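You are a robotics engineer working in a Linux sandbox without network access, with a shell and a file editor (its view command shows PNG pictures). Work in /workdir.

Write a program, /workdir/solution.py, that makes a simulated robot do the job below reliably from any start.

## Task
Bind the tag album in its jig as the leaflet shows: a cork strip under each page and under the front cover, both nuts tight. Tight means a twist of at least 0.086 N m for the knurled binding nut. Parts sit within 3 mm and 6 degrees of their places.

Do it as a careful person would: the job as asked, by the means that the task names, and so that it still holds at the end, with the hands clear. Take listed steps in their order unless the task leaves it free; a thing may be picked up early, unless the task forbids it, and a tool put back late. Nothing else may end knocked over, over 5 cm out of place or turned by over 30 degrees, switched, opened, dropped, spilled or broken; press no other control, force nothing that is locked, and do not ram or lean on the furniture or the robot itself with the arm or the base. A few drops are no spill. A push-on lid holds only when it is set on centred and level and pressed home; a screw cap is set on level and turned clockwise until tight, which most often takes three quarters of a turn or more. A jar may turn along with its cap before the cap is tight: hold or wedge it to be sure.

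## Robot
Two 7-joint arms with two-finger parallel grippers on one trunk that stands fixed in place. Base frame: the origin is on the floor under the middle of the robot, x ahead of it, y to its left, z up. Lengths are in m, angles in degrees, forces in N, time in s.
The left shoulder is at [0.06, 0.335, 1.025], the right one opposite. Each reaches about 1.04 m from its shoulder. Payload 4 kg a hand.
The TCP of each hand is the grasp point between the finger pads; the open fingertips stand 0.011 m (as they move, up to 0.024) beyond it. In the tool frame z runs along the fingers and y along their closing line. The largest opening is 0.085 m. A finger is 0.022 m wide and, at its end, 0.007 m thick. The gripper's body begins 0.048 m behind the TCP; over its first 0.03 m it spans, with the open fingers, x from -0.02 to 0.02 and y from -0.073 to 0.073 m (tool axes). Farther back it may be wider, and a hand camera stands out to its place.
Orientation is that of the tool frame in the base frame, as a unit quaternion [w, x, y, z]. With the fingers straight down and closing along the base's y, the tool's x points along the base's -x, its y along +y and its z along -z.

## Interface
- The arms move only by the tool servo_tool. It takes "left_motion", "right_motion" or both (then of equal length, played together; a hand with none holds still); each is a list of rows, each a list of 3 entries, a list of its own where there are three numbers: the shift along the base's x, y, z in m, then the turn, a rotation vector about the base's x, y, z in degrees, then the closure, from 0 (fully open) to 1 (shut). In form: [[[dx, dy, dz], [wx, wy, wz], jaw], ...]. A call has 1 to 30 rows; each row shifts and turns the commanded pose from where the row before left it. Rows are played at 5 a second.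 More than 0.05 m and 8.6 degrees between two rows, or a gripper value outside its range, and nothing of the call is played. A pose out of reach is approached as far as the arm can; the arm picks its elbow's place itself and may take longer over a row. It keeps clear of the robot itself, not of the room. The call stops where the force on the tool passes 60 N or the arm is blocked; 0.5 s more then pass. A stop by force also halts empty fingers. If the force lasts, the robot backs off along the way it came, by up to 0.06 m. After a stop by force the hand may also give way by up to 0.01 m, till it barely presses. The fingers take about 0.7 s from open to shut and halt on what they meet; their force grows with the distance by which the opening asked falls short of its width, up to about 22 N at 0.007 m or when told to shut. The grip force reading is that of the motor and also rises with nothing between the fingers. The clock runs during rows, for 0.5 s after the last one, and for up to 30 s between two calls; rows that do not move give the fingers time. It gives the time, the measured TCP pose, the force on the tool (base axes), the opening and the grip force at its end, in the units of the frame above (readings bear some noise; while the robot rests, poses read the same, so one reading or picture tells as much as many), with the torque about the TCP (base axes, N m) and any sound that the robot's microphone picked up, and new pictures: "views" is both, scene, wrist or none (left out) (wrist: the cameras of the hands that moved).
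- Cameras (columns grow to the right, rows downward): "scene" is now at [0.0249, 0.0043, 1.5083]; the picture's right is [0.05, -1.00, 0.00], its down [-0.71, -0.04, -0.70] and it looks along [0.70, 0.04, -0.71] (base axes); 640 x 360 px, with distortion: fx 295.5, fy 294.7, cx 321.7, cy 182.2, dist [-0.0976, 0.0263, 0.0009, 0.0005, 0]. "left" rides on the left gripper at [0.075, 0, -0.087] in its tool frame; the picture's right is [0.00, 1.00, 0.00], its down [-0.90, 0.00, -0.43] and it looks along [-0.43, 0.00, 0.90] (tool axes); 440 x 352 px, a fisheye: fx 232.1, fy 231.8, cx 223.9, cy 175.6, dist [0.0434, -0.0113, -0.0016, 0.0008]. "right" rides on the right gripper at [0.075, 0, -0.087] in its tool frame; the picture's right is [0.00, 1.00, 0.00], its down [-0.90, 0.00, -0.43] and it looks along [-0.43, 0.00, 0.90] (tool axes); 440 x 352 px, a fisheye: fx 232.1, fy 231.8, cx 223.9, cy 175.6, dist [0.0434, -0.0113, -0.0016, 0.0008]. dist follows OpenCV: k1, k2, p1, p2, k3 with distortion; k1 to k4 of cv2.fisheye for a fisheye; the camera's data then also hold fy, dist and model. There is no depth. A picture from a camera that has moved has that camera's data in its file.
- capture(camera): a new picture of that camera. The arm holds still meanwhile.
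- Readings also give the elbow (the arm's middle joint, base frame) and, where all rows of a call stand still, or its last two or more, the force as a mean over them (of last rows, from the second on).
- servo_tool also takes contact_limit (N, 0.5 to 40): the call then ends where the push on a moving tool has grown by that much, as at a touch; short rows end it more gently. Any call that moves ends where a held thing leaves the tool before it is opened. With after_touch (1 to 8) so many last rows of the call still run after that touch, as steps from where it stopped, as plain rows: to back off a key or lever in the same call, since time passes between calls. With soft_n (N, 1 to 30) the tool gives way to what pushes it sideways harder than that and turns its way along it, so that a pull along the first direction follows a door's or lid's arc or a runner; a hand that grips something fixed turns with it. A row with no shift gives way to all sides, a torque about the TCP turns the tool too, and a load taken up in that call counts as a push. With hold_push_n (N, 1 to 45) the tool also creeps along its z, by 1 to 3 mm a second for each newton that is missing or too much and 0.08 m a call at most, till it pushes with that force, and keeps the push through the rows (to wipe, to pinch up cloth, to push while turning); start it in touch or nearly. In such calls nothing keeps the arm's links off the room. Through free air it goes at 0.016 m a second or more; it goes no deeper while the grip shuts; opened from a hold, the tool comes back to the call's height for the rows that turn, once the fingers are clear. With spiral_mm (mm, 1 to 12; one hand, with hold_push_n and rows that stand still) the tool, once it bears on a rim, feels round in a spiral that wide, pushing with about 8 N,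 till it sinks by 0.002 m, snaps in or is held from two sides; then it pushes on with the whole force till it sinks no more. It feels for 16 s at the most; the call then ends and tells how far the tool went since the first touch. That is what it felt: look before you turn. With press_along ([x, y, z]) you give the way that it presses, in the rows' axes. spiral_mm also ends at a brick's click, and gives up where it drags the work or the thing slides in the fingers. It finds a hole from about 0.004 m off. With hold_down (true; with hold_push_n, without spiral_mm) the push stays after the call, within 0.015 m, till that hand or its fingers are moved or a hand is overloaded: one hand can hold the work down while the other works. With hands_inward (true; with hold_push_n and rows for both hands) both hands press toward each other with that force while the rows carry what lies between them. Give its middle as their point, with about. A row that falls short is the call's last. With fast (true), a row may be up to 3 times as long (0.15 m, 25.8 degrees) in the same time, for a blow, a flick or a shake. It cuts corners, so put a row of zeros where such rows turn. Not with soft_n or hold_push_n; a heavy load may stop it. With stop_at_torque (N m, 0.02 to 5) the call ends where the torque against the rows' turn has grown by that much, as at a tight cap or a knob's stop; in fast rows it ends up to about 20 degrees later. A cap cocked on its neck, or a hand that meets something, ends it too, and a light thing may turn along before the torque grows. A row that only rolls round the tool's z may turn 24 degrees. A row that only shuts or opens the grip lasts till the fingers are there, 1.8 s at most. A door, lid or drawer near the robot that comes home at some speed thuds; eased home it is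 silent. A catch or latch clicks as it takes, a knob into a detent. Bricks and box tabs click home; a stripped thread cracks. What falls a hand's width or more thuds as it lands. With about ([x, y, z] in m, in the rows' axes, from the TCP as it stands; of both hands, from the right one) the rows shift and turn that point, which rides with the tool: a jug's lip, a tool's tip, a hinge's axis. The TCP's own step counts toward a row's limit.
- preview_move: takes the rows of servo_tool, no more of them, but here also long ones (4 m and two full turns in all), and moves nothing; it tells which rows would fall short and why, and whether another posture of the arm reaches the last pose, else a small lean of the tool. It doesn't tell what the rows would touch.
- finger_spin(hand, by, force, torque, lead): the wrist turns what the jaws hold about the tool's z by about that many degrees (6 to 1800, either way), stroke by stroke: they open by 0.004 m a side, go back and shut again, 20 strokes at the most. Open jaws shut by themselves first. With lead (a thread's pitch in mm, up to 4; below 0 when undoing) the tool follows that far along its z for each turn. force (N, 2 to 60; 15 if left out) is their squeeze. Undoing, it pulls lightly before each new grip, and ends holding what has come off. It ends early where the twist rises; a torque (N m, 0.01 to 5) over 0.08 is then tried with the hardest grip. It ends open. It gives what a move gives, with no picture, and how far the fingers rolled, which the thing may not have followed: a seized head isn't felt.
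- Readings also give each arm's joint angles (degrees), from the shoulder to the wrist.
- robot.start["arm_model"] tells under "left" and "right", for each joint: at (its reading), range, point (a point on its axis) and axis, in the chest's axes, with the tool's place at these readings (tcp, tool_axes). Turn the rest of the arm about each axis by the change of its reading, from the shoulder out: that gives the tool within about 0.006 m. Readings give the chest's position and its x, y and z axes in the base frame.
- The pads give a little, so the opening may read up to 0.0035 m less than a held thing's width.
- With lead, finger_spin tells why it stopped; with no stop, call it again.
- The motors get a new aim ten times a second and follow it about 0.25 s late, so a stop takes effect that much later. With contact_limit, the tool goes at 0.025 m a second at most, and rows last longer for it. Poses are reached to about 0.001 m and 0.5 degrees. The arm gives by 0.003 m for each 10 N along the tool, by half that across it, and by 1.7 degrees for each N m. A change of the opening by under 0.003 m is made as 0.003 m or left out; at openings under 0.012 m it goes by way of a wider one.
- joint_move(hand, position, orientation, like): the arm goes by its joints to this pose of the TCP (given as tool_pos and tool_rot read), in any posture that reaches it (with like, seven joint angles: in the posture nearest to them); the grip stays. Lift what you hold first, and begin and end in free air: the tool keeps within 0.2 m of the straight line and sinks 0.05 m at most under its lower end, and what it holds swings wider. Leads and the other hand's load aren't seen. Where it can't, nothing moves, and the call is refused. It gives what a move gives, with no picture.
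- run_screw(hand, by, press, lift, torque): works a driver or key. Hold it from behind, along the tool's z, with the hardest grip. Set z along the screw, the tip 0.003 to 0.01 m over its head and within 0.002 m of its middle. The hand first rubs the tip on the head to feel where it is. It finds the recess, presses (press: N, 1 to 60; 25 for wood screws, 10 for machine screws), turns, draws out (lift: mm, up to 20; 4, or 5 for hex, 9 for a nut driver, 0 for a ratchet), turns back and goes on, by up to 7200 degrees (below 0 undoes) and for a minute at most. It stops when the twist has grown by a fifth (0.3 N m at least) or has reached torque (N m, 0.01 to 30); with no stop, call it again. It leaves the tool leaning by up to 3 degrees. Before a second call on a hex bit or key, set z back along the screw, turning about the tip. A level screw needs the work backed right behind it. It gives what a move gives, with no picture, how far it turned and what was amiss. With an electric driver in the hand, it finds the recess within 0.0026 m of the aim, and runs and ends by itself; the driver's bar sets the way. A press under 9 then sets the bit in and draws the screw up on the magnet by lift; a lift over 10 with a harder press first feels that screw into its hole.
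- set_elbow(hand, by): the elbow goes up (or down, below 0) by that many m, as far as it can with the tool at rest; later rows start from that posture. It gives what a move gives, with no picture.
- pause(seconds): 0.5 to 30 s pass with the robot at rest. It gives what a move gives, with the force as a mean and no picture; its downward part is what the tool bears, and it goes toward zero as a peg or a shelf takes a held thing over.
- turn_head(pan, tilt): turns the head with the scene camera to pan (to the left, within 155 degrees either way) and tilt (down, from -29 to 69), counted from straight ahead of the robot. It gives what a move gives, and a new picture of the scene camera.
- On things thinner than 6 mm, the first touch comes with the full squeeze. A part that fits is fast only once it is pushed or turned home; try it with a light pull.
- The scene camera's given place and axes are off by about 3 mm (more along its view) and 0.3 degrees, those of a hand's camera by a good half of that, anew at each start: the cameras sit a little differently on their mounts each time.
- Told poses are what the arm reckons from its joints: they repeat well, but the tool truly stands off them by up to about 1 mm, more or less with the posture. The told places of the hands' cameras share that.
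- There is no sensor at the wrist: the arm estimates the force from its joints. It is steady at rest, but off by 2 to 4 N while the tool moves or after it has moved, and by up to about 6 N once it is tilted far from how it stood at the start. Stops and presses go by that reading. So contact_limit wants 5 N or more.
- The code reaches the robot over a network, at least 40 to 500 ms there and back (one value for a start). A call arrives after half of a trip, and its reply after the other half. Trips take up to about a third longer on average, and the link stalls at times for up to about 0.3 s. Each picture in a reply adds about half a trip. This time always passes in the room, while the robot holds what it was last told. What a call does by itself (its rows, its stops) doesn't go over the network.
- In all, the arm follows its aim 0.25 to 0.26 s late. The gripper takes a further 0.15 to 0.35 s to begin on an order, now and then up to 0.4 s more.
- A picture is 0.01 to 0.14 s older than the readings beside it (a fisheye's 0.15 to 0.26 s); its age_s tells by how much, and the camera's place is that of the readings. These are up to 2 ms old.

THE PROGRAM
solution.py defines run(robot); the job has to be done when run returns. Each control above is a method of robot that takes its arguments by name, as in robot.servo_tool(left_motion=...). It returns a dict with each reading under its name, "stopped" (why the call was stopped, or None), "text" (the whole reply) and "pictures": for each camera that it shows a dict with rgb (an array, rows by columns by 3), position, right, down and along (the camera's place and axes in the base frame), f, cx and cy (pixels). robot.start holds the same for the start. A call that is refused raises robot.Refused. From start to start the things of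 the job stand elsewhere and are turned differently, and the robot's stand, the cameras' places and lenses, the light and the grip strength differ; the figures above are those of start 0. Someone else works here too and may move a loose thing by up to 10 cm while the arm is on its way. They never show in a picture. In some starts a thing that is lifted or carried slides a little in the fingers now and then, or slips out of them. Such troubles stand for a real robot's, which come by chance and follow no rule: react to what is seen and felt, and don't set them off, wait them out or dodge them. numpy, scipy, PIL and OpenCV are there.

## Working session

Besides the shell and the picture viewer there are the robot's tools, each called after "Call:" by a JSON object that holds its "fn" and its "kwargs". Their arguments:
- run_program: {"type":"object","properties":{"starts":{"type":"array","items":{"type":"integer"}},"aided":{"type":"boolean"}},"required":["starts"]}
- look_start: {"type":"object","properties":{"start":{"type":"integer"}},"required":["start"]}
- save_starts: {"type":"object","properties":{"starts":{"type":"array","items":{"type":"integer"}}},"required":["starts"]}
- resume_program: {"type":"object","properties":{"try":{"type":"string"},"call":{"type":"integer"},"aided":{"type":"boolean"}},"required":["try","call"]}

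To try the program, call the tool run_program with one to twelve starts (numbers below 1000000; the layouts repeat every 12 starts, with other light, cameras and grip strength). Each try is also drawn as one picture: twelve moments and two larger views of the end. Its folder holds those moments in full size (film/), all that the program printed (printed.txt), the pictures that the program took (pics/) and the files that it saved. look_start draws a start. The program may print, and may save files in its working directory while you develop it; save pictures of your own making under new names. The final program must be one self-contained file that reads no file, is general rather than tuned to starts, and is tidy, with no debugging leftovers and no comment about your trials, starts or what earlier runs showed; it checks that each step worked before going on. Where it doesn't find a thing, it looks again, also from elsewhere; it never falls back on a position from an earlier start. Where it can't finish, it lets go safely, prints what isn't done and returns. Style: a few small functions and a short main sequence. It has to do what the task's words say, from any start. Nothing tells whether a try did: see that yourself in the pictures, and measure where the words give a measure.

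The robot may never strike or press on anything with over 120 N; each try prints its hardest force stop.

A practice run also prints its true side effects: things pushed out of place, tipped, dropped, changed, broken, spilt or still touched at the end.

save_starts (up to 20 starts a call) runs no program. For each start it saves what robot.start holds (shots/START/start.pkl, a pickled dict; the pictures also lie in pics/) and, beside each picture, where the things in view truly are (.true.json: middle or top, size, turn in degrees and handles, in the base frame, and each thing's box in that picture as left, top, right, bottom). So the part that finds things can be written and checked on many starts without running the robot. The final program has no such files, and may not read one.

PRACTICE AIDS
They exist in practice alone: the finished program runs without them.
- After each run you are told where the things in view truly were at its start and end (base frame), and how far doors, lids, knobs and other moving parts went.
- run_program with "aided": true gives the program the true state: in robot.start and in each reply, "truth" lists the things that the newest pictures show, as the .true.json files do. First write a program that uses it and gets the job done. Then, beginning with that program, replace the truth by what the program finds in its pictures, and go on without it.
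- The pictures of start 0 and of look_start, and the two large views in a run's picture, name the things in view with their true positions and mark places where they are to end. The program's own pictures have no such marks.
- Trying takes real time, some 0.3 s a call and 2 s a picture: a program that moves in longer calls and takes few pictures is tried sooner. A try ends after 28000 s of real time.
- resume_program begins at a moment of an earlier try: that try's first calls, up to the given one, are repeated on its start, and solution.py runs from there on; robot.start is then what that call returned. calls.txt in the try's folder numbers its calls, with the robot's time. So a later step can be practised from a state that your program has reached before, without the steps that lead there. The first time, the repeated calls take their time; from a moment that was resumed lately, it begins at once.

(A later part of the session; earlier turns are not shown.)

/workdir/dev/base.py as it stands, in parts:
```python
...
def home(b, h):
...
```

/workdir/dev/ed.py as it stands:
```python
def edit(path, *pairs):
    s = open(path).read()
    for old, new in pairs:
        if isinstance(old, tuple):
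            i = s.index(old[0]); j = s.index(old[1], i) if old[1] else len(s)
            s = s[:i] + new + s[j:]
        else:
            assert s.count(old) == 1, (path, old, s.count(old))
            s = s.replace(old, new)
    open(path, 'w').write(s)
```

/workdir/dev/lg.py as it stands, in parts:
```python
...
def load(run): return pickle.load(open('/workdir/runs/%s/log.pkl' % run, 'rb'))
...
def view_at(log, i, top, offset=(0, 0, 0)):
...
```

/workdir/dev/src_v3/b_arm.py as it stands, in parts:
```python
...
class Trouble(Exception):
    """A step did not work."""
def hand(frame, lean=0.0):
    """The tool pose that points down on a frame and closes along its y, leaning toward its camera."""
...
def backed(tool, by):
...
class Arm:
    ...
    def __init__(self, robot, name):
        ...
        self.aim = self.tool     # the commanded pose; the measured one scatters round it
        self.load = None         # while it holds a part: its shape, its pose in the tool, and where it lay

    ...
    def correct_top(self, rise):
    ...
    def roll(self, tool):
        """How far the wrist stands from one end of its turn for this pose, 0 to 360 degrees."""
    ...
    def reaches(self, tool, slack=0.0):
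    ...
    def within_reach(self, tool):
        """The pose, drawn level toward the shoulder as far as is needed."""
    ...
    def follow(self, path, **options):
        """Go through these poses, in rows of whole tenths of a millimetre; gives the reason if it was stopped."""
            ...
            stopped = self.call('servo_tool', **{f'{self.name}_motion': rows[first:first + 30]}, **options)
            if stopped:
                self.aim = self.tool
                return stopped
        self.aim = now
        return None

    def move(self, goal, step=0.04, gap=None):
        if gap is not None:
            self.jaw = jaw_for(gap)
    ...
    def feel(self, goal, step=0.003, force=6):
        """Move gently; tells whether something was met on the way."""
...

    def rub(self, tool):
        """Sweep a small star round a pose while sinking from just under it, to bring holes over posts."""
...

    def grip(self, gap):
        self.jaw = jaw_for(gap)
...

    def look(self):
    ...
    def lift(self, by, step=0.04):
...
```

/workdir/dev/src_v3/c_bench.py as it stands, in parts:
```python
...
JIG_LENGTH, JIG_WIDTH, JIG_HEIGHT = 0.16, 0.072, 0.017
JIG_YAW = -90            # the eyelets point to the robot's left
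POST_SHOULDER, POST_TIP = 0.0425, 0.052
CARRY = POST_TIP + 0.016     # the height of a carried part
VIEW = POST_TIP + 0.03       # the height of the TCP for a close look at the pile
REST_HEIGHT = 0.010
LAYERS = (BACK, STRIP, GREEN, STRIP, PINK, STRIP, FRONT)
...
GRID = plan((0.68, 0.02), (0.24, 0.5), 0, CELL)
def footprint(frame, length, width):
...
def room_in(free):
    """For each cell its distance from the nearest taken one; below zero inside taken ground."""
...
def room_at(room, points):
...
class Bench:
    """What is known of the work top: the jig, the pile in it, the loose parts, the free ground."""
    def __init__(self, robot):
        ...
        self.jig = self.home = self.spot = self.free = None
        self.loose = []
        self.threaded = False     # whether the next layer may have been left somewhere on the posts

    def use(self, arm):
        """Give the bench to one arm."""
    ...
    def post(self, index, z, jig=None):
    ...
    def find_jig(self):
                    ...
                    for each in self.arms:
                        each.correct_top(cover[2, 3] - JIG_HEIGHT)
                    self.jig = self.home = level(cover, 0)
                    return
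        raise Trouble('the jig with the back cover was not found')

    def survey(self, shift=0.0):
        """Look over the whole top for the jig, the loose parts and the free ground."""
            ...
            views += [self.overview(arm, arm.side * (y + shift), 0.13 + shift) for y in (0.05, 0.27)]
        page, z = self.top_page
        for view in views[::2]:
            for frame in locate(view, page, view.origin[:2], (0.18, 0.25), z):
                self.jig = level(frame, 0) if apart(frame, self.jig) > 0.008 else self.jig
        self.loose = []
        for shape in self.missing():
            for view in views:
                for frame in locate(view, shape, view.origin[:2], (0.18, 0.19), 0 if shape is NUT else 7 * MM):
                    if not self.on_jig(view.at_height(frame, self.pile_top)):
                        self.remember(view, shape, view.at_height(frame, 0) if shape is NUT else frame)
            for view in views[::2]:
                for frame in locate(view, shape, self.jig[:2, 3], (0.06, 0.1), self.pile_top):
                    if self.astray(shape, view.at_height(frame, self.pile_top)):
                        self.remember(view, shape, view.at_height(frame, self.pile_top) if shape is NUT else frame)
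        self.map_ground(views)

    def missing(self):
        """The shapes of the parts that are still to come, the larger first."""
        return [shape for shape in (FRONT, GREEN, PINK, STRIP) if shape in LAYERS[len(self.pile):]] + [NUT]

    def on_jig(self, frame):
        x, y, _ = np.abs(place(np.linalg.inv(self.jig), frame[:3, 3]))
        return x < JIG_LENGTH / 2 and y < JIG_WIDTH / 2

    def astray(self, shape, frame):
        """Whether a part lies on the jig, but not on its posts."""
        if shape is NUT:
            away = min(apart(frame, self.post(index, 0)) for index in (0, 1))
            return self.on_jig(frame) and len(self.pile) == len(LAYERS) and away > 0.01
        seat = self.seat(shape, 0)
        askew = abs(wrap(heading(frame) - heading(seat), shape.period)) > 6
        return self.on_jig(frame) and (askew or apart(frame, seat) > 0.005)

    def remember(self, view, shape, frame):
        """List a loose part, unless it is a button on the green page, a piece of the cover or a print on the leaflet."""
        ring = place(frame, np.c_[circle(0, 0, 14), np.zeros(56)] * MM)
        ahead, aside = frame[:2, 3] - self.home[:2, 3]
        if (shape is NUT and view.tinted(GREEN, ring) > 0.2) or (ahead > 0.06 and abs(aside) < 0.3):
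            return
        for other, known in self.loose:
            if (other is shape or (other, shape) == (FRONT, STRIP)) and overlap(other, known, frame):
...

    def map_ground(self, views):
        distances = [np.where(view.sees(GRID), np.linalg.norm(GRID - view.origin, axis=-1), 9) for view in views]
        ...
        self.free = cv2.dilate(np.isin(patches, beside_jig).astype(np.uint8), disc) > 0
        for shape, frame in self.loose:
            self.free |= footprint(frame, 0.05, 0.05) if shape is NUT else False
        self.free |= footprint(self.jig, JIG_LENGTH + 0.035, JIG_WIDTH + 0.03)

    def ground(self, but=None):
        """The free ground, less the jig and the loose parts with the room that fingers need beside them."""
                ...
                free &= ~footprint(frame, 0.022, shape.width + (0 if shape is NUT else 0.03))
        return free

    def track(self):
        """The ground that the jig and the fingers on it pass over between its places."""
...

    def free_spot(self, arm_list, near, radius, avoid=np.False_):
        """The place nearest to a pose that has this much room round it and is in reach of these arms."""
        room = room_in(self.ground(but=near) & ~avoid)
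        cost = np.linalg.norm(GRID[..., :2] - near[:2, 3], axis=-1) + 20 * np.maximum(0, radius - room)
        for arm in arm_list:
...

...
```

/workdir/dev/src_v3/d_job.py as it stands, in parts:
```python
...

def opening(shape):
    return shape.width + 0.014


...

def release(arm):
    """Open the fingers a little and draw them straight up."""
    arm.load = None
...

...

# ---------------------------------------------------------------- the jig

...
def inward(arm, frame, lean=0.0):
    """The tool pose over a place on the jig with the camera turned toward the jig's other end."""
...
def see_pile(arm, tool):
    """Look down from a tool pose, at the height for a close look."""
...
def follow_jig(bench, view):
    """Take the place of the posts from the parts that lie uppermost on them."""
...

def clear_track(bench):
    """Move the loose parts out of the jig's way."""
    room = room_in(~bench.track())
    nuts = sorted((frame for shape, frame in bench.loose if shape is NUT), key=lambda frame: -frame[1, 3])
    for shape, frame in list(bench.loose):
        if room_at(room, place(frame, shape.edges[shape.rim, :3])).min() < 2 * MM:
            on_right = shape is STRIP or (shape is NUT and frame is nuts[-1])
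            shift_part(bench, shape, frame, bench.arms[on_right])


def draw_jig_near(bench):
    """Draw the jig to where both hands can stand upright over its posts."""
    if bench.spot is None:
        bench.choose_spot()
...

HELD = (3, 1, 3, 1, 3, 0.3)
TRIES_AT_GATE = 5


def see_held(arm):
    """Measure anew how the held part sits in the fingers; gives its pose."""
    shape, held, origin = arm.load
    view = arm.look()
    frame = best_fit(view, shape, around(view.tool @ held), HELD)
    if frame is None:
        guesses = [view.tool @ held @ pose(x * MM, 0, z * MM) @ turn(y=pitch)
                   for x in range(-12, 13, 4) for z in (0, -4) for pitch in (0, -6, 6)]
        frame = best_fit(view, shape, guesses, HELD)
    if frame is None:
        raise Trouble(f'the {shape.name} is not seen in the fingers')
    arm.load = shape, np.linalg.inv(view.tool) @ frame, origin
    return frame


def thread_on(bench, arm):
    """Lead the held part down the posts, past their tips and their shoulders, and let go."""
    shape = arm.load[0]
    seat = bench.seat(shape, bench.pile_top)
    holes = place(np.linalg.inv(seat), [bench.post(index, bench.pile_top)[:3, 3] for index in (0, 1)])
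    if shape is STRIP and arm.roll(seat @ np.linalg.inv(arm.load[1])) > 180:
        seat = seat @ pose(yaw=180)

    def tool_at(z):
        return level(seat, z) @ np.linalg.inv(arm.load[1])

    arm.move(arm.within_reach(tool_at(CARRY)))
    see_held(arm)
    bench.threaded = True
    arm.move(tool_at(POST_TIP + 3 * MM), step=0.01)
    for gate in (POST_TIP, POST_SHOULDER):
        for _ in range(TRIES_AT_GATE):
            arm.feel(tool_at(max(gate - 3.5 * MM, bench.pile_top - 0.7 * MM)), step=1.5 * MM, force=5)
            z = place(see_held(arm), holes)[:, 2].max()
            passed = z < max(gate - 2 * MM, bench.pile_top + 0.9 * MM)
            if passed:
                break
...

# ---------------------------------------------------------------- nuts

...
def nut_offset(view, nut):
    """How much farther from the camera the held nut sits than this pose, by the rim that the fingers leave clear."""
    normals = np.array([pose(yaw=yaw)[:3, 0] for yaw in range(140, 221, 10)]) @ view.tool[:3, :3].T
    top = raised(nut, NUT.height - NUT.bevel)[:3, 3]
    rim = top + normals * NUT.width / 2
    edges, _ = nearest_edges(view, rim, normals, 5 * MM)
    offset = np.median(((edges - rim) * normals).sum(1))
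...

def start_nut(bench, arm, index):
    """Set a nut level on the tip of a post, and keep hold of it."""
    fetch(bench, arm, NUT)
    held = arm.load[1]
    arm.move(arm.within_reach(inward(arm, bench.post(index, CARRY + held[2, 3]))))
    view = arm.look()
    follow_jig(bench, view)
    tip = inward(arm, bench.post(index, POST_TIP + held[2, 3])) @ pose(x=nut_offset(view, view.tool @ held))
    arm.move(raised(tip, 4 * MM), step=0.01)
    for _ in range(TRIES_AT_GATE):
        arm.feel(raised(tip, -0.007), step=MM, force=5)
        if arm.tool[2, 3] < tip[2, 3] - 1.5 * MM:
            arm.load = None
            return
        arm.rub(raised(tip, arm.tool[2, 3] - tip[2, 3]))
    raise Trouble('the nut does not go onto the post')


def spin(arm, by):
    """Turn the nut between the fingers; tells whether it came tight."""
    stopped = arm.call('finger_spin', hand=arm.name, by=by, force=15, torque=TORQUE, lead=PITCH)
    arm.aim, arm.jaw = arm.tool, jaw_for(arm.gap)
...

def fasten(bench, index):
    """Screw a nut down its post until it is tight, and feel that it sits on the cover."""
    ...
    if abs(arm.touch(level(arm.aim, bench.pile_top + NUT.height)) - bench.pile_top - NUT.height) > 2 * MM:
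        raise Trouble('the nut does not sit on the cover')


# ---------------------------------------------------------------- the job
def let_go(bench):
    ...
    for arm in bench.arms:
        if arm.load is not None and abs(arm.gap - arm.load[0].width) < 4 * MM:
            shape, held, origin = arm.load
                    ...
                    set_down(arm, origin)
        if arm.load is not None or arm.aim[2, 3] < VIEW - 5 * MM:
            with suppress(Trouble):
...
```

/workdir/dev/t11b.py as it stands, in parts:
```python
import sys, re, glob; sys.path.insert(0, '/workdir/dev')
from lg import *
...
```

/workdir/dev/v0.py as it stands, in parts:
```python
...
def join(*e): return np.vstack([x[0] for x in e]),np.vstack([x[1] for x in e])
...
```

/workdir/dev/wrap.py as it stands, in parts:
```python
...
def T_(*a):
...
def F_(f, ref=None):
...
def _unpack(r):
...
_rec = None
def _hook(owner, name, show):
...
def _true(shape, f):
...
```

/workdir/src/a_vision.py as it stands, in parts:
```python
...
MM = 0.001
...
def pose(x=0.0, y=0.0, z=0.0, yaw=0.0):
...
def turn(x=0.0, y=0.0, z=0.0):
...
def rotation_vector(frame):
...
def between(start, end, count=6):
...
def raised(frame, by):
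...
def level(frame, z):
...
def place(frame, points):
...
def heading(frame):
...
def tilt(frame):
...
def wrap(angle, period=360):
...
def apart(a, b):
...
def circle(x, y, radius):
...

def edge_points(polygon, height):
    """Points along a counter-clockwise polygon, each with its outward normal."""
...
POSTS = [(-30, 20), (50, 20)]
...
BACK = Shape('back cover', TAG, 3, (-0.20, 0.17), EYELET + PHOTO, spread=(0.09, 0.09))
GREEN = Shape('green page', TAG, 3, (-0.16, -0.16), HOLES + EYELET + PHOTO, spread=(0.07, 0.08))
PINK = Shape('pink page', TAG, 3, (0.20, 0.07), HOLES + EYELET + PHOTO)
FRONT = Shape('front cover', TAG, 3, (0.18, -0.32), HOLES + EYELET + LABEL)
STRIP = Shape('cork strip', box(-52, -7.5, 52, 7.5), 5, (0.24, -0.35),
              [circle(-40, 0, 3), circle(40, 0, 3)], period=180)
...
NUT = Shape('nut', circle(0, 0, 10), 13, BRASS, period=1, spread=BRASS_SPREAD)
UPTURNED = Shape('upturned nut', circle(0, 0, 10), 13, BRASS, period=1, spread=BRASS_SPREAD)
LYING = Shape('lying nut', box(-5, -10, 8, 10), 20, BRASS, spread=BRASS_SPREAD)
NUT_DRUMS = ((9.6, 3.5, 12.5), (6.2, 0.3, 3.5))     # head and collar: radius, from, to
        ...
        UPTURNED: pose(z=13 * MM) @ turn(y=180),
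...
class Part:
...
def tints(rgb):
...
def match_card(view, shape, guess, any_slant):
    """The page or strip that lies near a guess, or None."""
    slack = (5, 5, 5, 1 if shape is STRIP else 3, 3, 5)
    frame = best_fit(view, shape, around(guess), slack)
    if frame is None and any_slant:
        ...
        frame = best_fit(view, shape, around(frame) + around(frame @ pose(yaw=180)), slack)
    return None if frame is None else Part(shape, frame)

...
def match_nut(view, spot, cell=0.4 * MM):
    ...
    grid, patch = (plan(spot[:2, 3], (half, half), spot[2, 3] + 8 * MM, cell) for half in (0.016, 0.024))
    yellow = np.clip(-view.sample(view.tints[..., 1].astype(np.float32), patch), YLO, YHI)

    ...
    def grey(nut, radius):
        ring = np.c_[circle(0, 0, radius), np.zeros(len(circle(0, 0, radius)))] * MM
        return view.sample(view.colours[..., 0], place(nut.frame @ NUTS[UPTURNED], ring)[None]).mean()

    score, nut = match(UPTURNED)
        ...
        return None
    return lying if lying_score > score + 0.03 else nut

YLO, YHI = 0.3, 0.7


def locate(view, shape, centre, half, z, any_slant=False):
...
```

```bash
cd /workdir && cat > /tmp/e2.py <<'EOF'
import sys; sys.path.insert(0, '/workdir/dev')
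from ed import edit
edit('/workdir/src/a_vision.py',
("np.clip(-view.sample(view.tints[..., 1].astype(np.float32), patch), YLO, YHI)", "-view.sample(view.tints[..., 1].astype(np.float32), patch)"),
("\nYLO, YHI = 0.3, 0.7\n", ""),
("lying_score > score + 0.03", "lying_score > score + 0.025"))

edit('/workdir/src/b_arm.py',
("its shape, its pose in the tool, and where it lay", "that part, and its pose in the tool"),
("""            if stopped:
                self.aim = self.tool
                return stopped
        self.aim = now
        return None
""", """            if stopped:
                break
        self.aim = self.tool if stopped else now
        if self.load and ('left the tool' in (stopped or '') or self.gap < self.load[0].shape.width - 4 * MM):
            (part, _), self.load = self.load, None
            raise Trouble(f'the {part.shape.name} slipped out of the fingers')
        return stopped
"""),
(("    def rub(", "    def grip("), '''    def rub(self, tool, radius):
        """Sweep a star round a pose while sinking from just under it, to bring holes over posts."""
        corners = [self.aim]
        for corner in range(8):
            x, y, _ = pose(yaw=90 + 154 * corner)[:3, 0] * radius * (corner < 7)
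            corners.append(tool @ pose(x, y, (0.6 + 0.12 * corner) * MM))
        self.follow([frame for start, end in zip(corners, corners[1:]) for frame in between(start, end, 4)[1:]])

    def work_down(self, tool_at, height, floor, goal, rubs=(1.5, 2, 2.5, 3)):
        """Lower a part toward a floor, rubbing ever wider while it is held up above a goal; gives its height.

        tool_at(z) is the tool pose that goes with the part at height z, and height() measures the part.
        """
        for radius in (*rubs, None):
            self.feel(tool_at(floor), step=1.5 * MM, force=5)
            z = height()
            if z < goal or radius is None:
                return z
            self.rub(tool_at(z), radius * MM)

'''))

edit('/workdir/src/c_bench.py',
("CARRY = POST_TIP + 0.016     # the height of a carried part\n",
 "CARRY = POST_TIP + 0.016     # the height of a part that is carried over the jig\nCARRY_LOW = 0.026            # and of one that only has to clear the rests\n"),
("""        self.loose = []
        self.threaded = False     # whether the next layer may have been left somewhere on the posts
""", """        self.loose = []
        self.fastened = set()     # the posts whose nuts are tight
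        self.berth = None         # the place on its rest from which the next layer was taken
"""),
("""                        each.correct_top(cover[2, 3] - JIG_HEIGHT)
                    self.jig = self.home = level(cover, 0)
""", """                        each.correct_top(cover.frame[2, 3] - JIG_HEIGHT)
                    self.jig = self.home = level(cover.frame, 0)
"""),
(("        page, z = self.top_page\n", "    def map_ground("), '''        page, z = self.top_page
        for view in views[::2]:
            for found in locate(view, page, view.origin[:2], (0.18, 0.25), z):
                self.jig = level(found.frame, 0) if apart(found.frame, self.jig) > 0.008 else self.jig
        self.loose = []
        for kind in (FRONT, GREEN, PINK, STRIP, NUT):
            if kind in self.to_come:
                self.list_parts(views, kind)
        self.map_ground(views)

    def list_parts(self, views, kind):
        """List the loose parts of a kind: those that lie flat, and while some are missing, those that lie askew."""
        for view in views:
            for part in locate(view, kind, view.origin[:2], (0.18, 0.19), 0 if kind is NUT else 7 * MM):
                if not self.on_jig(view.at_height(part.frame, self.pile_top)):
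                    self.remember(view, part)
        for view in views:
            for z in (self.pile_top,) if kind is NUT else (7 * MM, 25 * MM, 45 * MM):
                if self.lacks(kind):
                    for part in locate(view, kind, view.origin[:2], (0.18, 0.19), z, any_slant=True):
                        if kind is not NUT or self.on_jig(part.frame):
                            self.remember(view, part)

    @property
    def to_come(self):
        return LAYERS[len(self.pile):] + (NUT,) * (len(POSTS) - len(self.fastened))

    def lacks(self, kind):
        return sum(part.kind is kind for part in self.loose) < self.to_come.count(kind)

    def on_jig(self, frame, margin=0.0):
        x, y, _ = np.abs(place(np.linalg.inv(self.jig), frame[:3, 3]))
        return x < JIG_LENGTH / 2 + margin and y < JIG_WIDTH / 2 + margin

    def from_posts(self, points):
        """How near these points come to a post, seen from above."""
        return min(np.linalg.norm(points[..., :2] - self.post(index, 0)[:2, 3], axis=-1).min() for index in (0, 1))

    def remember(self, view, part):
        """List a loose part, unless it is known, or only a print on the leaflet or a piece of something else."""
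        ahead, aside = part.frame[:2, 3] - self.home[:2, 3]
        if ahead > 0.06 and abs(aside) < 0.3:
            return
        if part.kind is NUT:
            button = view.tinted(GREEN, place(part.frame, ring(14))) > 0.2 and not self.on_jig(part.frame)
            if button or self.from_posts(part.frame[:3, 3]) < 0.01:
                return
        if not any(overlap(known.kind, known.frame, part.frame) for known in self.loose
                   if known.kind is part.kind or (known.kind, part.kind) == (FRONT, STRIP)):
            self.loose.append(part)

'''),
("""        for shape, frame in self.loose:
            self.free |= footprint(frame, 0.05, 0.05) if shape is NUT else False
""", """        for part in self.loose:
            self.free |= footprint(part.frame, 0.05, 0.05) & (part.kind is NUT)
"""),
(("        for shape, frame in self.loose:\n            if but is None", "        return free\n"), """        for part in self.loose:
            if part is not but:
                free &= ~footprint(part.frame, part.kind.length, part.kind.width)
                free &= ~footprint(part.frame, 0.022, part.kind.width + (0 if part.kind is NUT else 0.03))
"""),
(("    def free_spot(", "        cost = np.linalg.norm(GRID"), '''    def in_the_way(self):
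        """The loose parts that lie on the jig or on its track."""
        room = room_in(~self.track())
        return [part for part in self.loose if room_at(room, part.rim()).min() < 2 * MM]

    def free_spot(self, arm_list, near, radius, part=None):
        """The place nearest to a pose with this much room, in reach of these arms; for a part, off the track."""
        room = room_in(self.ground() if part is None else self.ground(but=part) & ~self.track())
'''))

edit('/workdir/src/a_vision.py',
("def edge_points(", '''def ring(radius):
    return np.pad(circle(0, 0, radius), ((0, 0), (0, 1))) * MM


def edge_points('''),
("""        ring = np.c_[circle(0, 0, radius), np.zeros(len(circle(0, 0, radius)))] * MM
        return view.sample(view.colours[..., 0], place(nut.frame @ NUTS[UPTURNED], ring)[None]).mean()
""", """        return view.sample(view.colours[..., 0], place(nut.frame @ NUTS[UPTURNED], [ring(radius)])).mean()
"""))

edit('/workdir/src/d_job.py',
(("def opening(", "# ---------------------------------------------------------------- the jig"), '''GRIP_DEPTH = {STRIP: 0.5, NUT: 3, UPTURNED: 1, LYING: 4.2}     # mm from the underside up to the fingertips
ROLL_FROM, ROLL_TO = -20, 62     # the leans of the hand that roll a nut by nearly a quarter turn


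def opening(shape):
    return shape.width + 0.014


def finger_ends(tool, shape):
    """Points on the ends of the fingers that stand open for this shape."""
    return place(tool, [(x, side * (opening(shape) / 2 + 0.005), fingertip(shape.width))
                        for x in (-0.011, 0, 0.011) for side in (-1, 1)])


def grip_pose(part, yaw, lean, slide):
    """The tool pose that takes a part across its width, with the fingertips off the ground."""
    depth = GRIP_DEPTH.get(part.shape, -2) * MM + 0.011 * abs(np.sin(np.radians(lean)))
    tool = backed(hand(part.frame @ pose(slide, 0, depth, yaw), lean), fingertip(part.shape.width))
    return backed(tool, max(0, MM - finger_ends(tool, part.shape)[:, 2].min()))


def choose_grip(bench, arm, part, rolling=False):
    """The turn, lean and slide for taking a part, or None: upright if it is in reach, with room for the fingers."""
    room = room_in(bench.ground(but=part))

    def cost(grip):
        tool = grip_pose(part, *grip)
        if not arm.reaches(raised(tool, 0.012), slack=0.006):
            return np.inf
        fingers = finger_ends(tool, part.shape)
        crowding = max(0, 0.018 - bench.from_posts(fingers))
        if part.kind is NUT and not bench.on_jig(part.frame):
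            crowding += max(0, 0.012 - room_at(room, fingers).min())
        at_leaflet = max(0, place(tool, [0.075, 0, -0.087])[0] - bench.home[0, 3] - 0.07)
        awkward = abs(grip[1]) + 100 * abs(grip[2]) + abs(arm.roll(tool) - 180) / 300
        return awkward + 1000 * crowding + 30 * at_leaflet

    yaws = range(0, 360, 15 if part.shape in (NUT, UPTURNED) else 360 if rolling else 180)
    leans = [ROLL_FROM] if rolling else range(-36, 37, 3)
    slides = [0] if part.kind is NUT else np.arange(-3, 4) * 0.01
    best = min(((yaw, lean, slide) for yaw in yaws for lean in leans for slide in slides), key=cost)
    return best if cost(best) < np.inf else None


def look_again(bench, view, part):
    """Bring a loose part's entry up to date from close by; tells whether it lay as was thought."""
    was, kind = part.frame, part.kind
    found = locate(view, kind, was[:2, 3], (0.02, 0.02), was[2, 3], any_slant=True)
    if not found:
        bench.loose.remove(part)
        if bench.lacks(kind):
            raise Trouble(f'the {kind.name} is not where it was')
        return False
    seen = min(found, key=lambda other: apart(other.frame, was))
    period = seen.shape.period
    frame = seen.frame @ pose(yaw=period * round((heading(was) - heading(seen.frame)) / period))
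    z = min((0, REST_HEIGHT, bench.pile_top), key=lambda height: abs(height - frame[2, 3]))
    if tilt(frame) < 3 and abs(z - frame[2, 3]) < 2.5 * MM:
        frame = view.at_height(frame, z)
    same = seen.shape is part.shape
    part.shape, part.frame = seen.shape, frame
    return same and apart(frame, was) < 0.008 and np.linalg.norm(rotation_vector(frame @ np.linalg.inv(was))) < 10


def take(bench, arm, part, grip):
    """Look closely at a loose part and, if it lies as was thought, grip and lift it; tells whether it did."""
    shape, tool = part.shape, grip_pose(part, *grip)
    bench.use(arm).move(arm.within_reach(raised(tool, max(0.03, VIEW + 0.006 - tool[2, 3]))), gap=opening(shape))
    if not look_again(bench, arm.look(), part):
        return False
    tool = grip_pose(part, *grip)
    above = pose(*part.frame[:3, 2] * 0.018) @ tool
    met = arm.feel(above, step=0.005, force=8) or arm.feel(tool, step=0.004, force=8)
    if met and arm.tool[2, 3] > tool[2, 3] + 3 * MM:
        raise Trouble(f'the fingers met something beside the {shape.name}')
    arm.grip(shape.width - 0.008)
    if abs(arm.gap - shape.width) > 3.5 * MM:
        raise Trouble(f'the fingers missed the {shape.name}')
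    arm.load = part, np.linalg.inv(tool) @ raised(part.frame, tool[2, 3] - arm.tool[2, 3])
    arm.move(raised(tool, 0.012), step=0.01)
    return True


def carry(bench, arm, goal):
    """Lift the held part clear of what lies on its way, and bring it over a goal of the tool."""
    part, held = arm.load
    way = [tool @ held for tool in between(arm.aim, goal, 12)]
    height = CARRY if any(bench.on_jig(frame, part.shape.length / 2 + 0.02) for frame in way) else CARRY_LOW
    arm.lift(max(0, height - part.rim(way[0])[:, 2].min()), step=0.02)
    arm.move(arm.within_reach(raised(goal, height - part.rim(way[-1])[:, 2].min())))


def release(arm):
    """Open the fingers a little and draw them straight up."""
    arm.load = None
    arm.grip(arm.gap + 0.012)
    arm.lift(0.02)


def set_down(bench, arm, goal):
    carry(bench, arm, goal)
    arm.move(raised(goal, 0.012), step=0.02)
    arm.feel(raised(goal, 0.3 * MM))
    release(arm)


def shift_part(bench, part, user, spot=None):
    """Move a loose part to a spot where the arm that needs it can take it upright."""
    grips = {arm: choose_grip(bench, arm, part) for arm in (user, *bench.arms)}
    able = [arm for arm, grip in grips.items() if grip is not None]
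    if not able:
        raise Trouble(f'the {part.shape.name} is out of reach')
    arm = min(able, key=lambda arm: abs(grips[arm][1]) + 15 * (arm is not user and part.kind is not NUT))
    if spot is None and part.kind is bench.to_come[0]:
        spot = bench.berth
    if spot is None:
        spot = bench.free_spot([arm, user], level(part.frame, 0), part.kind.length / 2 + 0.02, part)
    if take(bench, arm, part, grips[arm]):
        turns = [spot @ pose(yaw=yaw) for yaw in (range(0, 360, 180) if part.shape is STRIP else [0])]
        spot = min(turns, key=lambda frame: abs(arm.roll(frame @ np.linalg.inv(arm.load[1])) - 180))
        set_down(bench, arm, spot @ np.linalg.inv(arm.load[1]))
        part.frame = spot


def roll_nut(bench, arm, nut):
    """Roll a nut on by a quarter turn, from upturned to lying or from lying to upright."""
    beside_jig = pose(bench.jig[0, 3] - 0.02, 0.15 * arm.side, 0, 90 * arm.side)
    spot = bench.free_spot([arm], beside_jig, 0.035, nut)
    grip = choose_grip(bench, arm, nut, rolling=True)
    if grip is None or bench.on_jig(nut.frame, 0.02):
        shift_part(bench, nut, arm, spot)
    elif take(bench, arm, nut, grip):
        head = place(arm.load[1] @ NUTS[nut.shape], [0, 0, 8 * MM])
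        set_down(bench, arm, hand(raised(spot, 11.5 * MM), ROLL_TO) @ pose(*-head))
        nut.shape, nut.frame = LYING if nut.shape is UPTURNED else NUT, spot


def fetch(bench, arm, shape):
    """Take a loose part of this shape upright and by its middle: one that has strayed onto the jig, else the nearest."""
    for _ in range(12):
        parts = [part for part in bench.loose if part.kind is shape]
        if not parts:
            break
        part = min(parts, key=lambda part: np.linalg.norm(part.frame[:3, 3] - arm.shoulder) - bench.on_jig(part.frame))
        grip = choose_grip(bench, arm, part)
        if part.shape is not shape:
            roll_nut(bench, arm, part)
        elif grip is None or grip[2] or abs(grip[1]) > (0 if shape is NUT else 6):
            shift_part(bench, part, arm)
        elif take(bench, arm, part, grip):
            if bench.berth is None and shape is not NUT:
                bench.berth = part.frame
            return part
    raise Trouble(f'no {shape.name} could be taken')


'''),
(("def clear_track(", "def draw_jig_near("), '''def clear_track(bench):
    """Move the loose parts out of the jig's way."""
    for _ in range(12):
        parts = bench.in_the_way()
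        if not parts:
            return
        leftmost = max((part for part in bench.loose if part.kind is parts[0].kind), key=lambda part: part.frame[1, 3])
        on_right = parts[0].kind is STRIP or parts[0] is not leftmost
        shift_part(bench, parts[0], bench.arms[on_right])
    raise Trouble('the way for the jig does not come clear')


'''),
(("HELD = (3", "# ---------------------------------------------------------------- nuts"), '''HELD = (3, 1, 3, 1, 3, 0.3)
HANGING = (3, 3, 5, 3, 3, 3)


def see_held(arm):
    """Measure anew how the held part sits in the fingers; gives its pose."""
    part, held = arm.load
    view = arm.look()
    frame = best_fit(view, part.shape, around(view.tool @ held), HELD)
    if frame is None:
        guesses = [view.tool @ held @ pose(x * MM, 0, z * MM) @ turn(y=pitch)
                   for x in range(-12, 13, 4) for z in (0, -4) for pitch in (0, -6, 6)]
        frame = best_fit(view, part.shape, guesses, HELD)
    if frame is None:
        raise Trouble(f'the {part.shape.name} is not seen in the fingers')
    arm.load = part, np.linalg.inv(view.tool) @ frame
    return frame


def thread_on(bench, arm, shape):
    """Lead the held part down the posts, past their tips and their shoulders, and let go."""
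    seat = bench.seat(shape, bench.pile_top)
    holes = place(np.linalg.inv(seat), [bench.post(index, bench.pile_top)[:3, 3] for index in (0, 1)])
    if shape is STRIP and arm.roll(seat @ np.linalg.inv(arm.load[1])) > 180:
        seat = seat @ pose(yaw=180)

    def tool_at(z):
        return level(seat, z) @ np.linalg.inv(arm.load[1])

    def height():
        return place(see_held(arm), holes)[:, 2].max()

    carry(bench, arm, tool_at(POST_TIP))
    see_held(arm)
    arm.move(tool_at(POST_TIP + 3 * MM), step=0.01)
    if arm.work_down(tool_at, height, POST_TIP - 3.5 * MM, POST_TIP - 2 * MM) > POST_TIP - 2 * MM:
        raise Trouble(f'the {shape.name} does not go onto the posts')
    floor = max(POST_SHOULDER - 3.5 * MM, bench.pile_top - 0.7 * MM)
    if bench.pile_top + MM < arm.work_down(tool_at, height, floor, floor + 1.6 * MM, (1.5, 2.2)) < floor + 1.6 * MM:
        arm.feel(tool_at(bench.pile_top))
    release(arm)


def press_down(bench, arm, shape):
    """Work the part on the posts down with the shut fingertips, and feel that it lies flat on the pile."""
    def fingers_at(z):
        return hand(bench.seat(STRIP, z + shape.height + fingertip(0)))

    def height():
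        return arm.tool[2, 3] - fingertip(0) - shape.height

    arm.move(fingers_at(POST_TIP + 5 * MM), gap=0)
    z = arm.work_down(fingers_at, height, bench.pile_top - 3 * MM, bench.pile_top + 0.3 * MM)
    arm.lift(0.02)
    if abs(z + 0.5 * MM - bench.pile_top) > 2.2 * MM:
        raise Trouble(f'the {shape.name} does not lie flat on the pile')


def threaded(bench, view, shape):
    """Whether the next layer is on both posts, at whatever height."""
    seat = bench.seat(shape, 0)
    for z in (bench.pile_top, POST_SHOULDER):
        frame = best_fit(view, shape, around(raised(seat, z)), HANGING)
        if frame is not None and bench.pile_top - 4.5 * MM < frame[2, 3] < POST_TIP - 3 * MM:
            if apart(frame, seat) < 5 * MM and abs(wrap(heading(frame) - heading(seat))) < 4:
                return True
    return False


def add_layer(bench, shape):
    """Put the next page or strip on the posts, and see that it lies down flat."""
    arm = bench.right if shape is STRIP else bench.left
    for _ in range(4):
        view = see_pile(bench.use(arm), hand(bench.seat(shape, 0)))
        if threaded(bench, view, shape):
            bench.loose = [part for part in bench.loose if part.kind is not shape or not bench.on_jig(part.frame)]
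            press_down(bench, arm, shape)
            bench.pile.append((shape, bench.pile_top))
            bench.berth = None
            return
        if not bench.in_the_way():
            follow_jig(bench, view)
        if bench.in_the_way() or apart(bench.jig, bench.spot) > 0.01 or abs(wrap(heading(bench.jig) - JIG_YAW)) > 8:
            draw_jig_near(bench)
        else:
            part = fetch(bench, arm, shape)
            thread_on(bench, arm, shape)
            bench.loose.remove(part)
    raise Trouble(f'the {shape.name} does not lie on the pile')


'''),
("    top = raised(nut, NUT.height - NUT.bevel)[:3, 3]\n    rim = top + normals * NUT.width / 2\n",
 "    radius, _, height = NUT_DRUMS[0]\n    top = raised(nut, height * MM)[:3, 3]\n    rim = top + normals * radius * MM\n"),
(("def start_nut(", "def spin("), '''def start_nut(bench, arm, index):
    """Set a nut level on the tip of a post, and keep hold of it."""
    nut = fetch(bench, arm, NUT)
    held, offset = arm.load[1], 0.0

    def tool_at(z):
        return inward(arm, bench.post(index, z + held[2, 3])) @ pose(x=offset)

    carry(bench, arm, tool_at(POST_TIP))
    view = arm.look()
    follow_jig(bench, view)
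    offset = nut_offset(view, view.tool @ held)
    arm.move(tool_at(POST_TIP + 4 * MM), step=0.01)
    goal = POST_TIP - 1.5 * MM
    if arm.work_down(tool_at, lambda: arm.tool[2, 3] - held[2, 3], POST_TIP - 7 * MM, goal) > goal:
        raise Trouble('the nut does not go onto the post')
    arm.load = None
    bench.loose.remove(nut)


'''),
(("def fasten(", "    release(arm)\n    if abs(arm.touch"), '''def nut_on_post(bench, arm, tool):
    """Close the fingers round a post; tells whether they found a nut there."""
    if any(part.kind is NUT and apart(part.frame, tool) < 0.04 for part in bench.loose):
        return False
    arm.move(raised(tool, 0.02), gap=opening(NUT))
    arm.feel(tool, step=0.004, force=8)
    arm.grip(NUT.width - 0.008)
    return arm.gap > NUT.width - 3.5 * MM


def fasten(bench, index):
    """Screw a nut down its post until it is tight, and feel that it sits on the cover."""
    arm = bench.use(bench.arms[index])
    follow_jig(bench, see_pile(arm, inward(arm, bench.post(index, 0))))
    height = bench.pile_top + 4 * MM + fingertip(NUT.width)
    if not nut_on_post(bench, arm, inward(arm, bench.post(index, height))):
        start_nut(bench, arm, index)
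    for _ in range(5):
        if spin(arm, 800) and spin(arm, 180):
            break
        arm.move(hand(level(arm.tool, height)))
    else:
        raise Trouble('the nut does not come tight')
'''),
("        raise Trouble('the nut does not sit on the cover')\n", "        raise Trouble('the nut does not sit on the cover')\n    bench.fastened.add(index)\n"),
(("        if arm.load is not None and abs(arm.gap", "        if arm.load is not None or"), '''        if arm.load is not None:
            part, held = arm.load
            if not bench.on_jig(arm.tool @ held) or (arm.tool @ held)[2, 3] > POST_TIP - 2 * MM:
                with suppress(Trouble):
                    set_down(bench, arm, part.frame @ np.linalg.inv(held))
'''),
("tries=4", "tries=8"))
EOF
python3 /tmp/e2.py && cat > dev/hooks.py <<'EOF'
def P_(p): return p.shape.name[:3] + '[%d %d %d y%d t%d]' % (*(p.frame[:3, 3] / MM), heading(p.frame), tilt(p.frame))
_hook(Bench, 'survey', lambda r, b, **k: 'jig ' + F_(b.jig) + ' ' + ' '.join(P_(p) for p in b.loose))
_hook(Bench, 'choose_spot', lambda r, b: F_(b.spot))
_hook(Arm, 'touch', lambda r, a, s: '%s %.2f at %s' % (a.name, r / MM, F_(s)))
_hook(Arm, 'feel', lambda r, a, g, **k: '%s %s off %s F %s' % (a.name, r, F_(a.tool, g), a.reading[a.name + '_ft_force']))
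_hook(Arm, 'work_down', lambda r, a, t, h, f, g, *x: 'z %.2f floor %.1f goal %.1f' % (r / MM, f / MM, g / MM))
_hook(_G, 'tune_camera', lambda r, b, a: '%s top %.4f offset %s jig %s %s' % (a.name, a.top, np.round(a.camera_offset / MM, 2), F_(b.jig), _true(BACK, b.jig)))
_hook(_G, 'look_again', lambda r, b, v, p: '%s %s %s %s %s' % (r, p.shape.name, F_(p.frame), _true(p.kind, p.frame), np.round(v.debug[:3], 3) if hasattr(v, 'debug') else 'q%.2f' % _share[0]))
_hook(_G, 'take', lambda r, b, a, p, g: '%s %s %s gap %.4f' % (r, a.name, np.round(g, 2), a.gap))
_hook(_G, 'on_posts', lambda r, b, v, s, z: '%s q%.2f %s %s' % (s.name, _share[0], F_(r), _true(s, r)))
_hook(_G, 'threaded', lambda r, b, v, s: '%s %s q%.2f' % (r, s.name, _share[0]))
_hook(_G, 'see_held', lambda r, a: 'q%.2f %s hand %s %s' % (_share[0], F_(r), F_(a.load[1] @ np.diag([-1., 1, -1, 1]) @ pose(yaw=180 * (a.load[1][1, 1] < 0)), np.eye(4)), _true(a.load[0].kind, r)))
_hook(Arm, 'rub', lambda r, a, t, rad: '%.1f off %s F %s' % (rad / MM, F_(a.tool, t), a.reading[a.name + '_ft_force']))
_hook(_G, 'press_down', lambda r, b, a, s: '')
_hook(_G, 'let_go', lambda r, b: '')
_hook(_G, 'set_down', lambda r, b, a, s: F_(s))
_hook(_G, 'roll_nut', lambda r, b, a, n: P_(n))
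_hook(_G, 'nut_on_post', lambda r, b, a, t: '%s gap %.4f' % (r, a.gap))
_hook(_G, 'start_nut', lambda r, b, a, i: 'q%.2f tool %s post %s' % (_share[0], F_(a.tool), F_(b.post(i, 0))))
_hook(_G, 'spin', lambda r, a, by: '%s %s tool %s' % (by, r, F_(a.tool)))
_hook(_G, 'attempt', lambda r, b, s, *a: 'STEP %s %s %s' % (s.__name__, [getattr(x, 'name', x) for x in a], r))
_T0 = Trouble.__init__
def _T1(s, *a): _T0(s, *a); T_('#%d %.0fs TROUBLE' % (len(_rec.log) - 1, _rec.clock), *a)
Trouble.__init__ = _T1
_hook(_G, 'nut_offset', lambda r, v, n: '%.2f' % (r / MM))
if os.path.exists('/workdir/dev/sabotage.py'): exec(open('/workdir/dev/sabotage.py').read())
EOF
dev/build.sh "" && cat dev/t8.py
```

```text
from lg import *
import time
# the survey's perception on logged pictures
class R: start = None
def bench_for(log, top, jig, home, pile):
    R.start = S._unpack(log[0][2]); b = Bench(R); b.jig, b.home = jig, home
    for s in LAYERS[1:pile]: b.pile.append((s, b.pile_top))
    return b
def survey(run, end, jig, home, pile, offs):
    log = load(run); caps = [i for i in range(end + 1) if log[i][0] == 'capture'][-4:]
    b = bench_for(log, .8007, jig, home, pile)
    views = iter([view_at(log, i, .8007, offs[log[i][1]['camera']]) for i in caps])
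    b.use = lambda a: a; b.overview = lambda *a: next(views)
    S._rec = type('X', (), dict(log=[0], clock=0, truth=None)); S._out = sys.stdout
    t = time.time(); b.survey(); print('   %.1fs' % (time.time() - t))
o12 = dict(left=(1.34, .25, .1), right=(-1.79, -1.52, -2.87))
survey('012_start12', 19, pose(.724, .01, 0, -90), pose(.724, .01, 0, -90), 1, dict(left=(0,0,0), right=(0,0,0)))
for e in (359, 463, 489, 516): survey('012_start12', e, pose(.648, -.001, 0, -89.2), pose(.724, .01, 0, -90), 7, o12)
survey('012_start12', 516, pose(.648, -.001, 0, -89.2), pose(.724, .01, 0, -90), 7, o12)
o13 = dict(left=(-1.84, -.32, .82), right=(-2.55, 1.13, 1.17))
for e in (424, 448): survey('012_start13', e, pose(.6467, -.003, 0, -89.9), pose(.725, .01, 0, -90), 7, o13)
log = load('012_start12'); b = bench_for(log, .8006, pose(.6419, -.0023, 0, -90), None, 1)
for i in (90, 94, 98): S.on_posts(b, view_at(log, i, .8006), BACK, JIG_HEIGHT)
```

```bash
cd /workdir && cat > /tmp/e3.py <<'EOF'
import sys; sys.path.insert(0, '/workdir/dev')
from ed import edit
edit('/workdir/src/d_job.py',
("part.kind is bench.to_come[0]:", "part.kind in bench.to_come[:1]:"),
("                bench.berth = part.frame\n", "                bench.berth = level(part.frame, part.frame[2, 3])\n"),
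("""    if bench.pile_top + MM < arm.work_down(tool_at, height, floor, floor + 1.6 * MM, (1.5, 2.2)) < floor + 1.6 * MM:
""", """    z = arm.work_down(tool_at, height, floor, floor + 1.6 * MM, rubs=(1.5, 2.2))
    if bench.pile_top + MM < z < floor + 1.6 * MM:
"""),
(("def add_layer(", "# ---------------------------------------------------------------- nuts"), '''def add_layer(bench, shape):
    """Put the next page or strip on the posts, and feel and see that it lies down flat."""
    arm = bench.right if shape is STRIP else bench.left

    def look():
        return see_pile(bench.use(arm), hand(bench.seat(shape, 0)))

    view = look()
    if not threaded(bench, view, shape):
        if bench.lacks(shape):
            raise Trouble(f'a {shape.name} is missing')
        if not bench.in_the_way():
            follow_jig(bench, view)
        if bench.in_the_way() or apart(bench.jig, bench.spot) > 0.01 or abs(wrap(heading(bench.jig) - JIG_YAW)) > 8:
            draw_jig_near(bench)
            follow_jig(bench, look())
        part = fetch(bench, arm, shape)
        thread_on(bench, arm, shape)
        bench.loose.remove(part)
    press_down(bench, arm, shape)
    if not threaded(bench, look(), shape):
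        raise Trouble(f'the {shape.name} is not seen on the posts')
    bench.loose = [part for part in bench.loose if part.kind is not shape or not bench.on_jig(part.frame)]
    bench.pile.append((shape, bench.pile_top))
    bench.berth = None


'''))
EOF
python3 /tmp/e3.py && sed -i "s/_hook(Arm, 'work_down', lambda r, a, t, h, f, g, \*x:/_hook(Arm, 'work_down', lambda r, a, t, h, f, g, *x, **k:/" dev/hooks.py && dev/build.sh "" && cat > dev/t13.py <<'EOF'
# the survey's perception on all logged surveys, against the truth
import sys, re, time; sys.path.insert(0, '/workdir/dev')
from lg import *
from multiprocessing import Pool
import io
class R: start = None
KEY = {'green page': 'green', 'pink page': 'pink', 'front cover': 'front', 'cork strip': 'cork', 'nut': 'nut'}
def surveys(run):
    cal = dict(left=(.8, (0, 0, 0)), right=(.8, (0, 0, 0))); pile = 1; home = None; fast = 0
    for l in open('runs/%s/trace.txt' % run):
        m = re.search(r'tune_camera (\w+) top (\S+) offset \[(.*?)\]', l)
        if m: cal[m.group(1)] = float(m.group(2)), [float(x) for x in m.group(3).split()]
        if 'STEP add_layer' in l and 'True' in l: pile += 1
        if 'STEP fasten' in l and 'True' in l: fast += 1
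        m = re.match(r'#(\d+) \S+ survey jig \[(\S+) (\S+) \S+ y(\S+)', l)
        if m:
            jig = pose(float(m.group(2)) * MM, float(m.group(3)) * MM, 0, float(m.group(4)))
            home = jig if home is None else home
            yield int(m.group(1)), jig, home, pile, min(fast, 2), dict(cal)
def setup(log, end, jig, home, pile, fast, cal):
    caps = [i for i in range(end + 1) if log[i][0] == 'capture'][-4:]
    R.start = S._unpack(log[0][2]); b = Bench(R); b.jig, b.home = jig, home; b.fastened = set(range(fast))
    for s in LAYERS[1:pile]: b.pile.append((s, b.pile_top))
    views = [view_at(log, i, *cal[log[i][1]['camera']]) for i in caps]
    truth = {}
    for i in caps:
        for t in log[i][2].get('truth') or []:
            if 'yaw' in t: truth[t['name'], tuple(t['centre'])] = t
    return b, views, list(truth.values())
def work(arg):
    run, only = (arg.split(':') + [None])[:2]
    log = load(run); out = []
    for end, *state in surveys(run):
        if only and end != int(only): continue
        b, views, truth = setup(log, end, *state)
        it = iter(views); b.use = lambda a: a; b.overview = lambda *a: next(it)
        S._rec = type('X', (), dict(log=[0], clock=0, truth=None)); S._out = io.StringIO()
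        t0 = time.time(); b.survey(); row = '%s #%d %.0fs pile %d' % (run, end, time.time() - t0, len(b.pile))
        for p in b.loose:
            ts = [t for t in truth if KEY[p.kind.name] in t['name']]
            t = min(ts, key=lambda t: np.linalg.norm(np.array(t['centre'][:2]) - p.frame[:2, 3]))
            e = np.linalg.norm(np.array(t['centre'][:2]) - p.frame[:2, 3]) / MM
            odd = e > 5 or min(t['tilt'], 180 - t['tilt']) > 2 or p.shape is not p.kind or b.on_jig(p.frame)
            if odd: row += ' %s e%d(true z%d y%d t%d)' % (S.P_(p), e, (t['centre'][2] - .8) / MM, t['yaw'], t['tilt'])
        for k in set(b.to_come):
            n = sum(p.kind is k for p in b.loose) - b.to_come.count(k)
            if n: row += ' %s%+d' % (k.name, n)
        out.append(row)
    return out
if __name__ == '__main__':
    with Pool(2) as p:
        for o in p.imap(work, sys.argv[1:]): print('\n'.join(o), flush=True)
EOF
OMP_NUM_THREADS=1 python3 dev/t13.py $(ls runs | grep "^01[234]")
```

```text
012_start12 #19 10s pile 1 cor[734 -214 7 y176 t0] e5(true z12 y-3 t0) cor[737 -169 6 y176 t0] e5(true z12 y-3 t0)
012_start12 #60 9s pile 1 cor[738 -169 5 y176 t0] e5(true z12 y-3 t0)
012_start12 #359 2s pile 7
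012_start12 #399 2s pile 7
012_start12 #463 2s pile 7 lyi[641 -123 0 y18 t0] e1(true z6 y92 t180)
012_start12 #489 2s pile 7 upt[662 -218 0 y0 t0] e2(true z6 y93 t180)
012_start12 #516 2s pile 7 upt[661 -218 0 y0 t0] e2(true z6 y93 t180)
012_start13 #19 10s pile 1
012_start13 #424 2s pile 7
012_start13 #448 2s pile 7
012_start13 #473 2s pile 7
012_start14 #19 10s pile 1
012_start15 #19 9s pile 1
012_start15 #60 9s pile 1
012_start15 #83 9s pile 1
012_start15 #106 9s pile 1
013_start15 #19 9s pile 1
013_start15 #46 9s pile 1
013_start15 #65 10s pile 1
013_start15 #84 9s pile 1
013_start16 #19 9s pile 1
013_start16 #46 9s pile 1
013_start16 #64 9s pile 1
013_start16 #83 9s pile 1
013_start17 #19 10s pile 1
013_start17 #190 10s pile 2 gre[641 -26 20 y-89 t5] e1(true z28 y-90 t0) lyi[559 -123 0 y-41 t0] e2(true z6 y-77 t0)
013_start17 #314 9s pile 5 cor[667 -47 9 y90 t0] e13(true z22 y90 t0)
013_start17 #389 2s pile 7
013_start17 #410 2s pile 7
013_start17 #481 2s pile 7
013_start17 #519 2s pile 7
013_start17 #557 2s pile 7
013_start18 #19 9s pile 1
013_start18 #46 9s pile 1
013_start18 #65 9s pile 1
013_start18 #84 10s pile 1
014_start15 #19 9s pile 1
014_start16 #19 9s pile 1
014_start16 #418 1s pile 7
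014_start18 #19 9s pile 1
014_start19 #19 10s pile 1 lyi[628 -116 0 y-36 t0] e1(true z6 y145 t0)
014_start20 #19 10s pile 1
014_start20 #76 10s pile 1
014_start20 #184 17s pile 2 cor[754 208 8 y13 t1] e237(true z22 y90 t0) cork strip+1 front cover-1
014_start20 #213 10s pile 2 gre[708 162 16 y-138 t3] e0(true z21 y-138 t5)
014_start20 #488 2s pile 7
014_start21 #19 10s pile 1
014_start21 #293 8s pile 5 cor[663 -2 13 y91 t0] e4(true z38 y91 t1)
014_start21 #311 7s pile 5 cor[667 -7 12 y90 t2] e9(true z38 y91 t1)
014_start22 #19 10s pile 1
014_start23 #19 10s pile 1
014_start23 #76 9s pile 1 upt[628 -77 0 y0 t0] e0(true z6 y123 t180)
014_start23 #99 9s pile 1 lyi[627 -73 0 y-23 t0] e4(true z6 y123 t180) lyi[639 -12 0 y-126 t0] e1(true z10 y-28 t90)
014_start23 #131 9s pile 1 lyi[605 -132 0 y-36 t0] e5(true z6 y123 t180) lyi[639 -12 0 y-120 t0] e1(true z10 y-28 t90)
```

```bash
cd /workdir && cat > /tmp/e4.py <<'EOF'
import sys; sys.path.insert(0, '/workdir/dev')
from ed import edit
edit('/workdir/src/a_vision.py',
(("    slack = (5, 5, 5, 1 if shape is STRIP else 3, 3, 5)\n    frame = best", "    return None if frame is None else Part"),
"""    if any_slant:
        guess = slanted(view, shape, guess)
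    guesses = around(guess) + (around(guess @ pose(yaw=180)) if any_slant else [])
    frame = best_fit(view, shape, guesses, (5, 5, 5, 1 if shape is STRIP else 3, 3, 5))
"""))
edit('/workdir/src/c_bench.py',
("""            self.loose.append(part)
""", """            self.loose.append(Part(part.kind, part.frame))
"""))
edit('/workdir/src/d_job.py',
(("def look_again(", "def take("), '''def settled(bench, view, part):
    """The part's pose if it lies flat on the top, its rest or the pile, with the height made exact; else None."""
    z = min((0, REST_HEIGHT, bench.pile_top), key=lambda height: abs(height - part.frame[2, 3]))
    flat = tilt(part.frame) < 3 and abs(z - part.frame[2, 3]) < (4 if part.shape is STRIP else 2.5) * MM
    return view.at_height(part.frame, z) if flat else None


def look_again(bench, view, part):
    """Bring a loose part's entry up to date from close by; tells whether it lay as was thought."""
    was, kind, seen = part.frame, part.kind, None
    for any_slant in (False, True):
        found = locate(view, kind, was[:2, 3], (0.02, 0.02), was[2, 3], any_slant)
        seen = min(found, key=lambda other: apart(other.frame, was), default=seen)
        if seen and settled(bench, view, seen) is not None:
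            seen.frame = settled(bench, view, seen)
            break
    if seen is None:
        bench.loose.remove(part)
        if bench.lacks(kind):
            raise Trouble(f'the {kind.name} is not where it was')
        return False
    same, period = seen.shape is part.shape, seen.shape.period
    part.shape = seen.shape
    part.frame = seen.frame @ pose(yaw=period * round((heading(was) - heading(seen.frame)) / period))
    turned = np.linalg.norm(rotation_vector(part.frame @ np.linalg.inv(was)))
    return same and apart(part.frame, was) < 0.008 and turned < 10


'''),
("tool[2, 3] + 3 * MM:\n        raise Trouble(f'the fingers met", "tool[2, 3] + 5 * MM:\n        raise Trouble(f'the fingers met"),
("for z in (0, -4) for pitch", "for z in (0, -4, 4) for pitch"))
EOF
python3 /tmp/e4.py && dev/build.sh "" && OMP_NUM_THREADS=1 python3 dev/t13.py 013_start17:190 013_start17:314 014_start20:184 014_start20:213 014_start21:293 014_start21:311
```

```text
013_start17 #190 10s pile 2 gre[640 -26 25 y-89 t2] e0(true z28 y-90 t0)
013_start17 #314 9s pile 5 cor[667 -55 11 y93 t13] e19(true z22 y90 t0)
014_start20 #184 17s pile 2 cor[754 208 8 y13 t1] e237(true z22 y90 t0) cork strip+1 front cover-1
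014_start20 #213 9s pile 2 gre[708 162 16 y-138 t3] e0(true z21 y-138 t5)
014_start21 #293 8s pile 5 cor[663 0 16 y94 t17] e4(true z30 y91 t0)
014_start21 #311 7s pile 5 cor[664 -6 19 y85 t13] e7(true z38 y91 t1)
```

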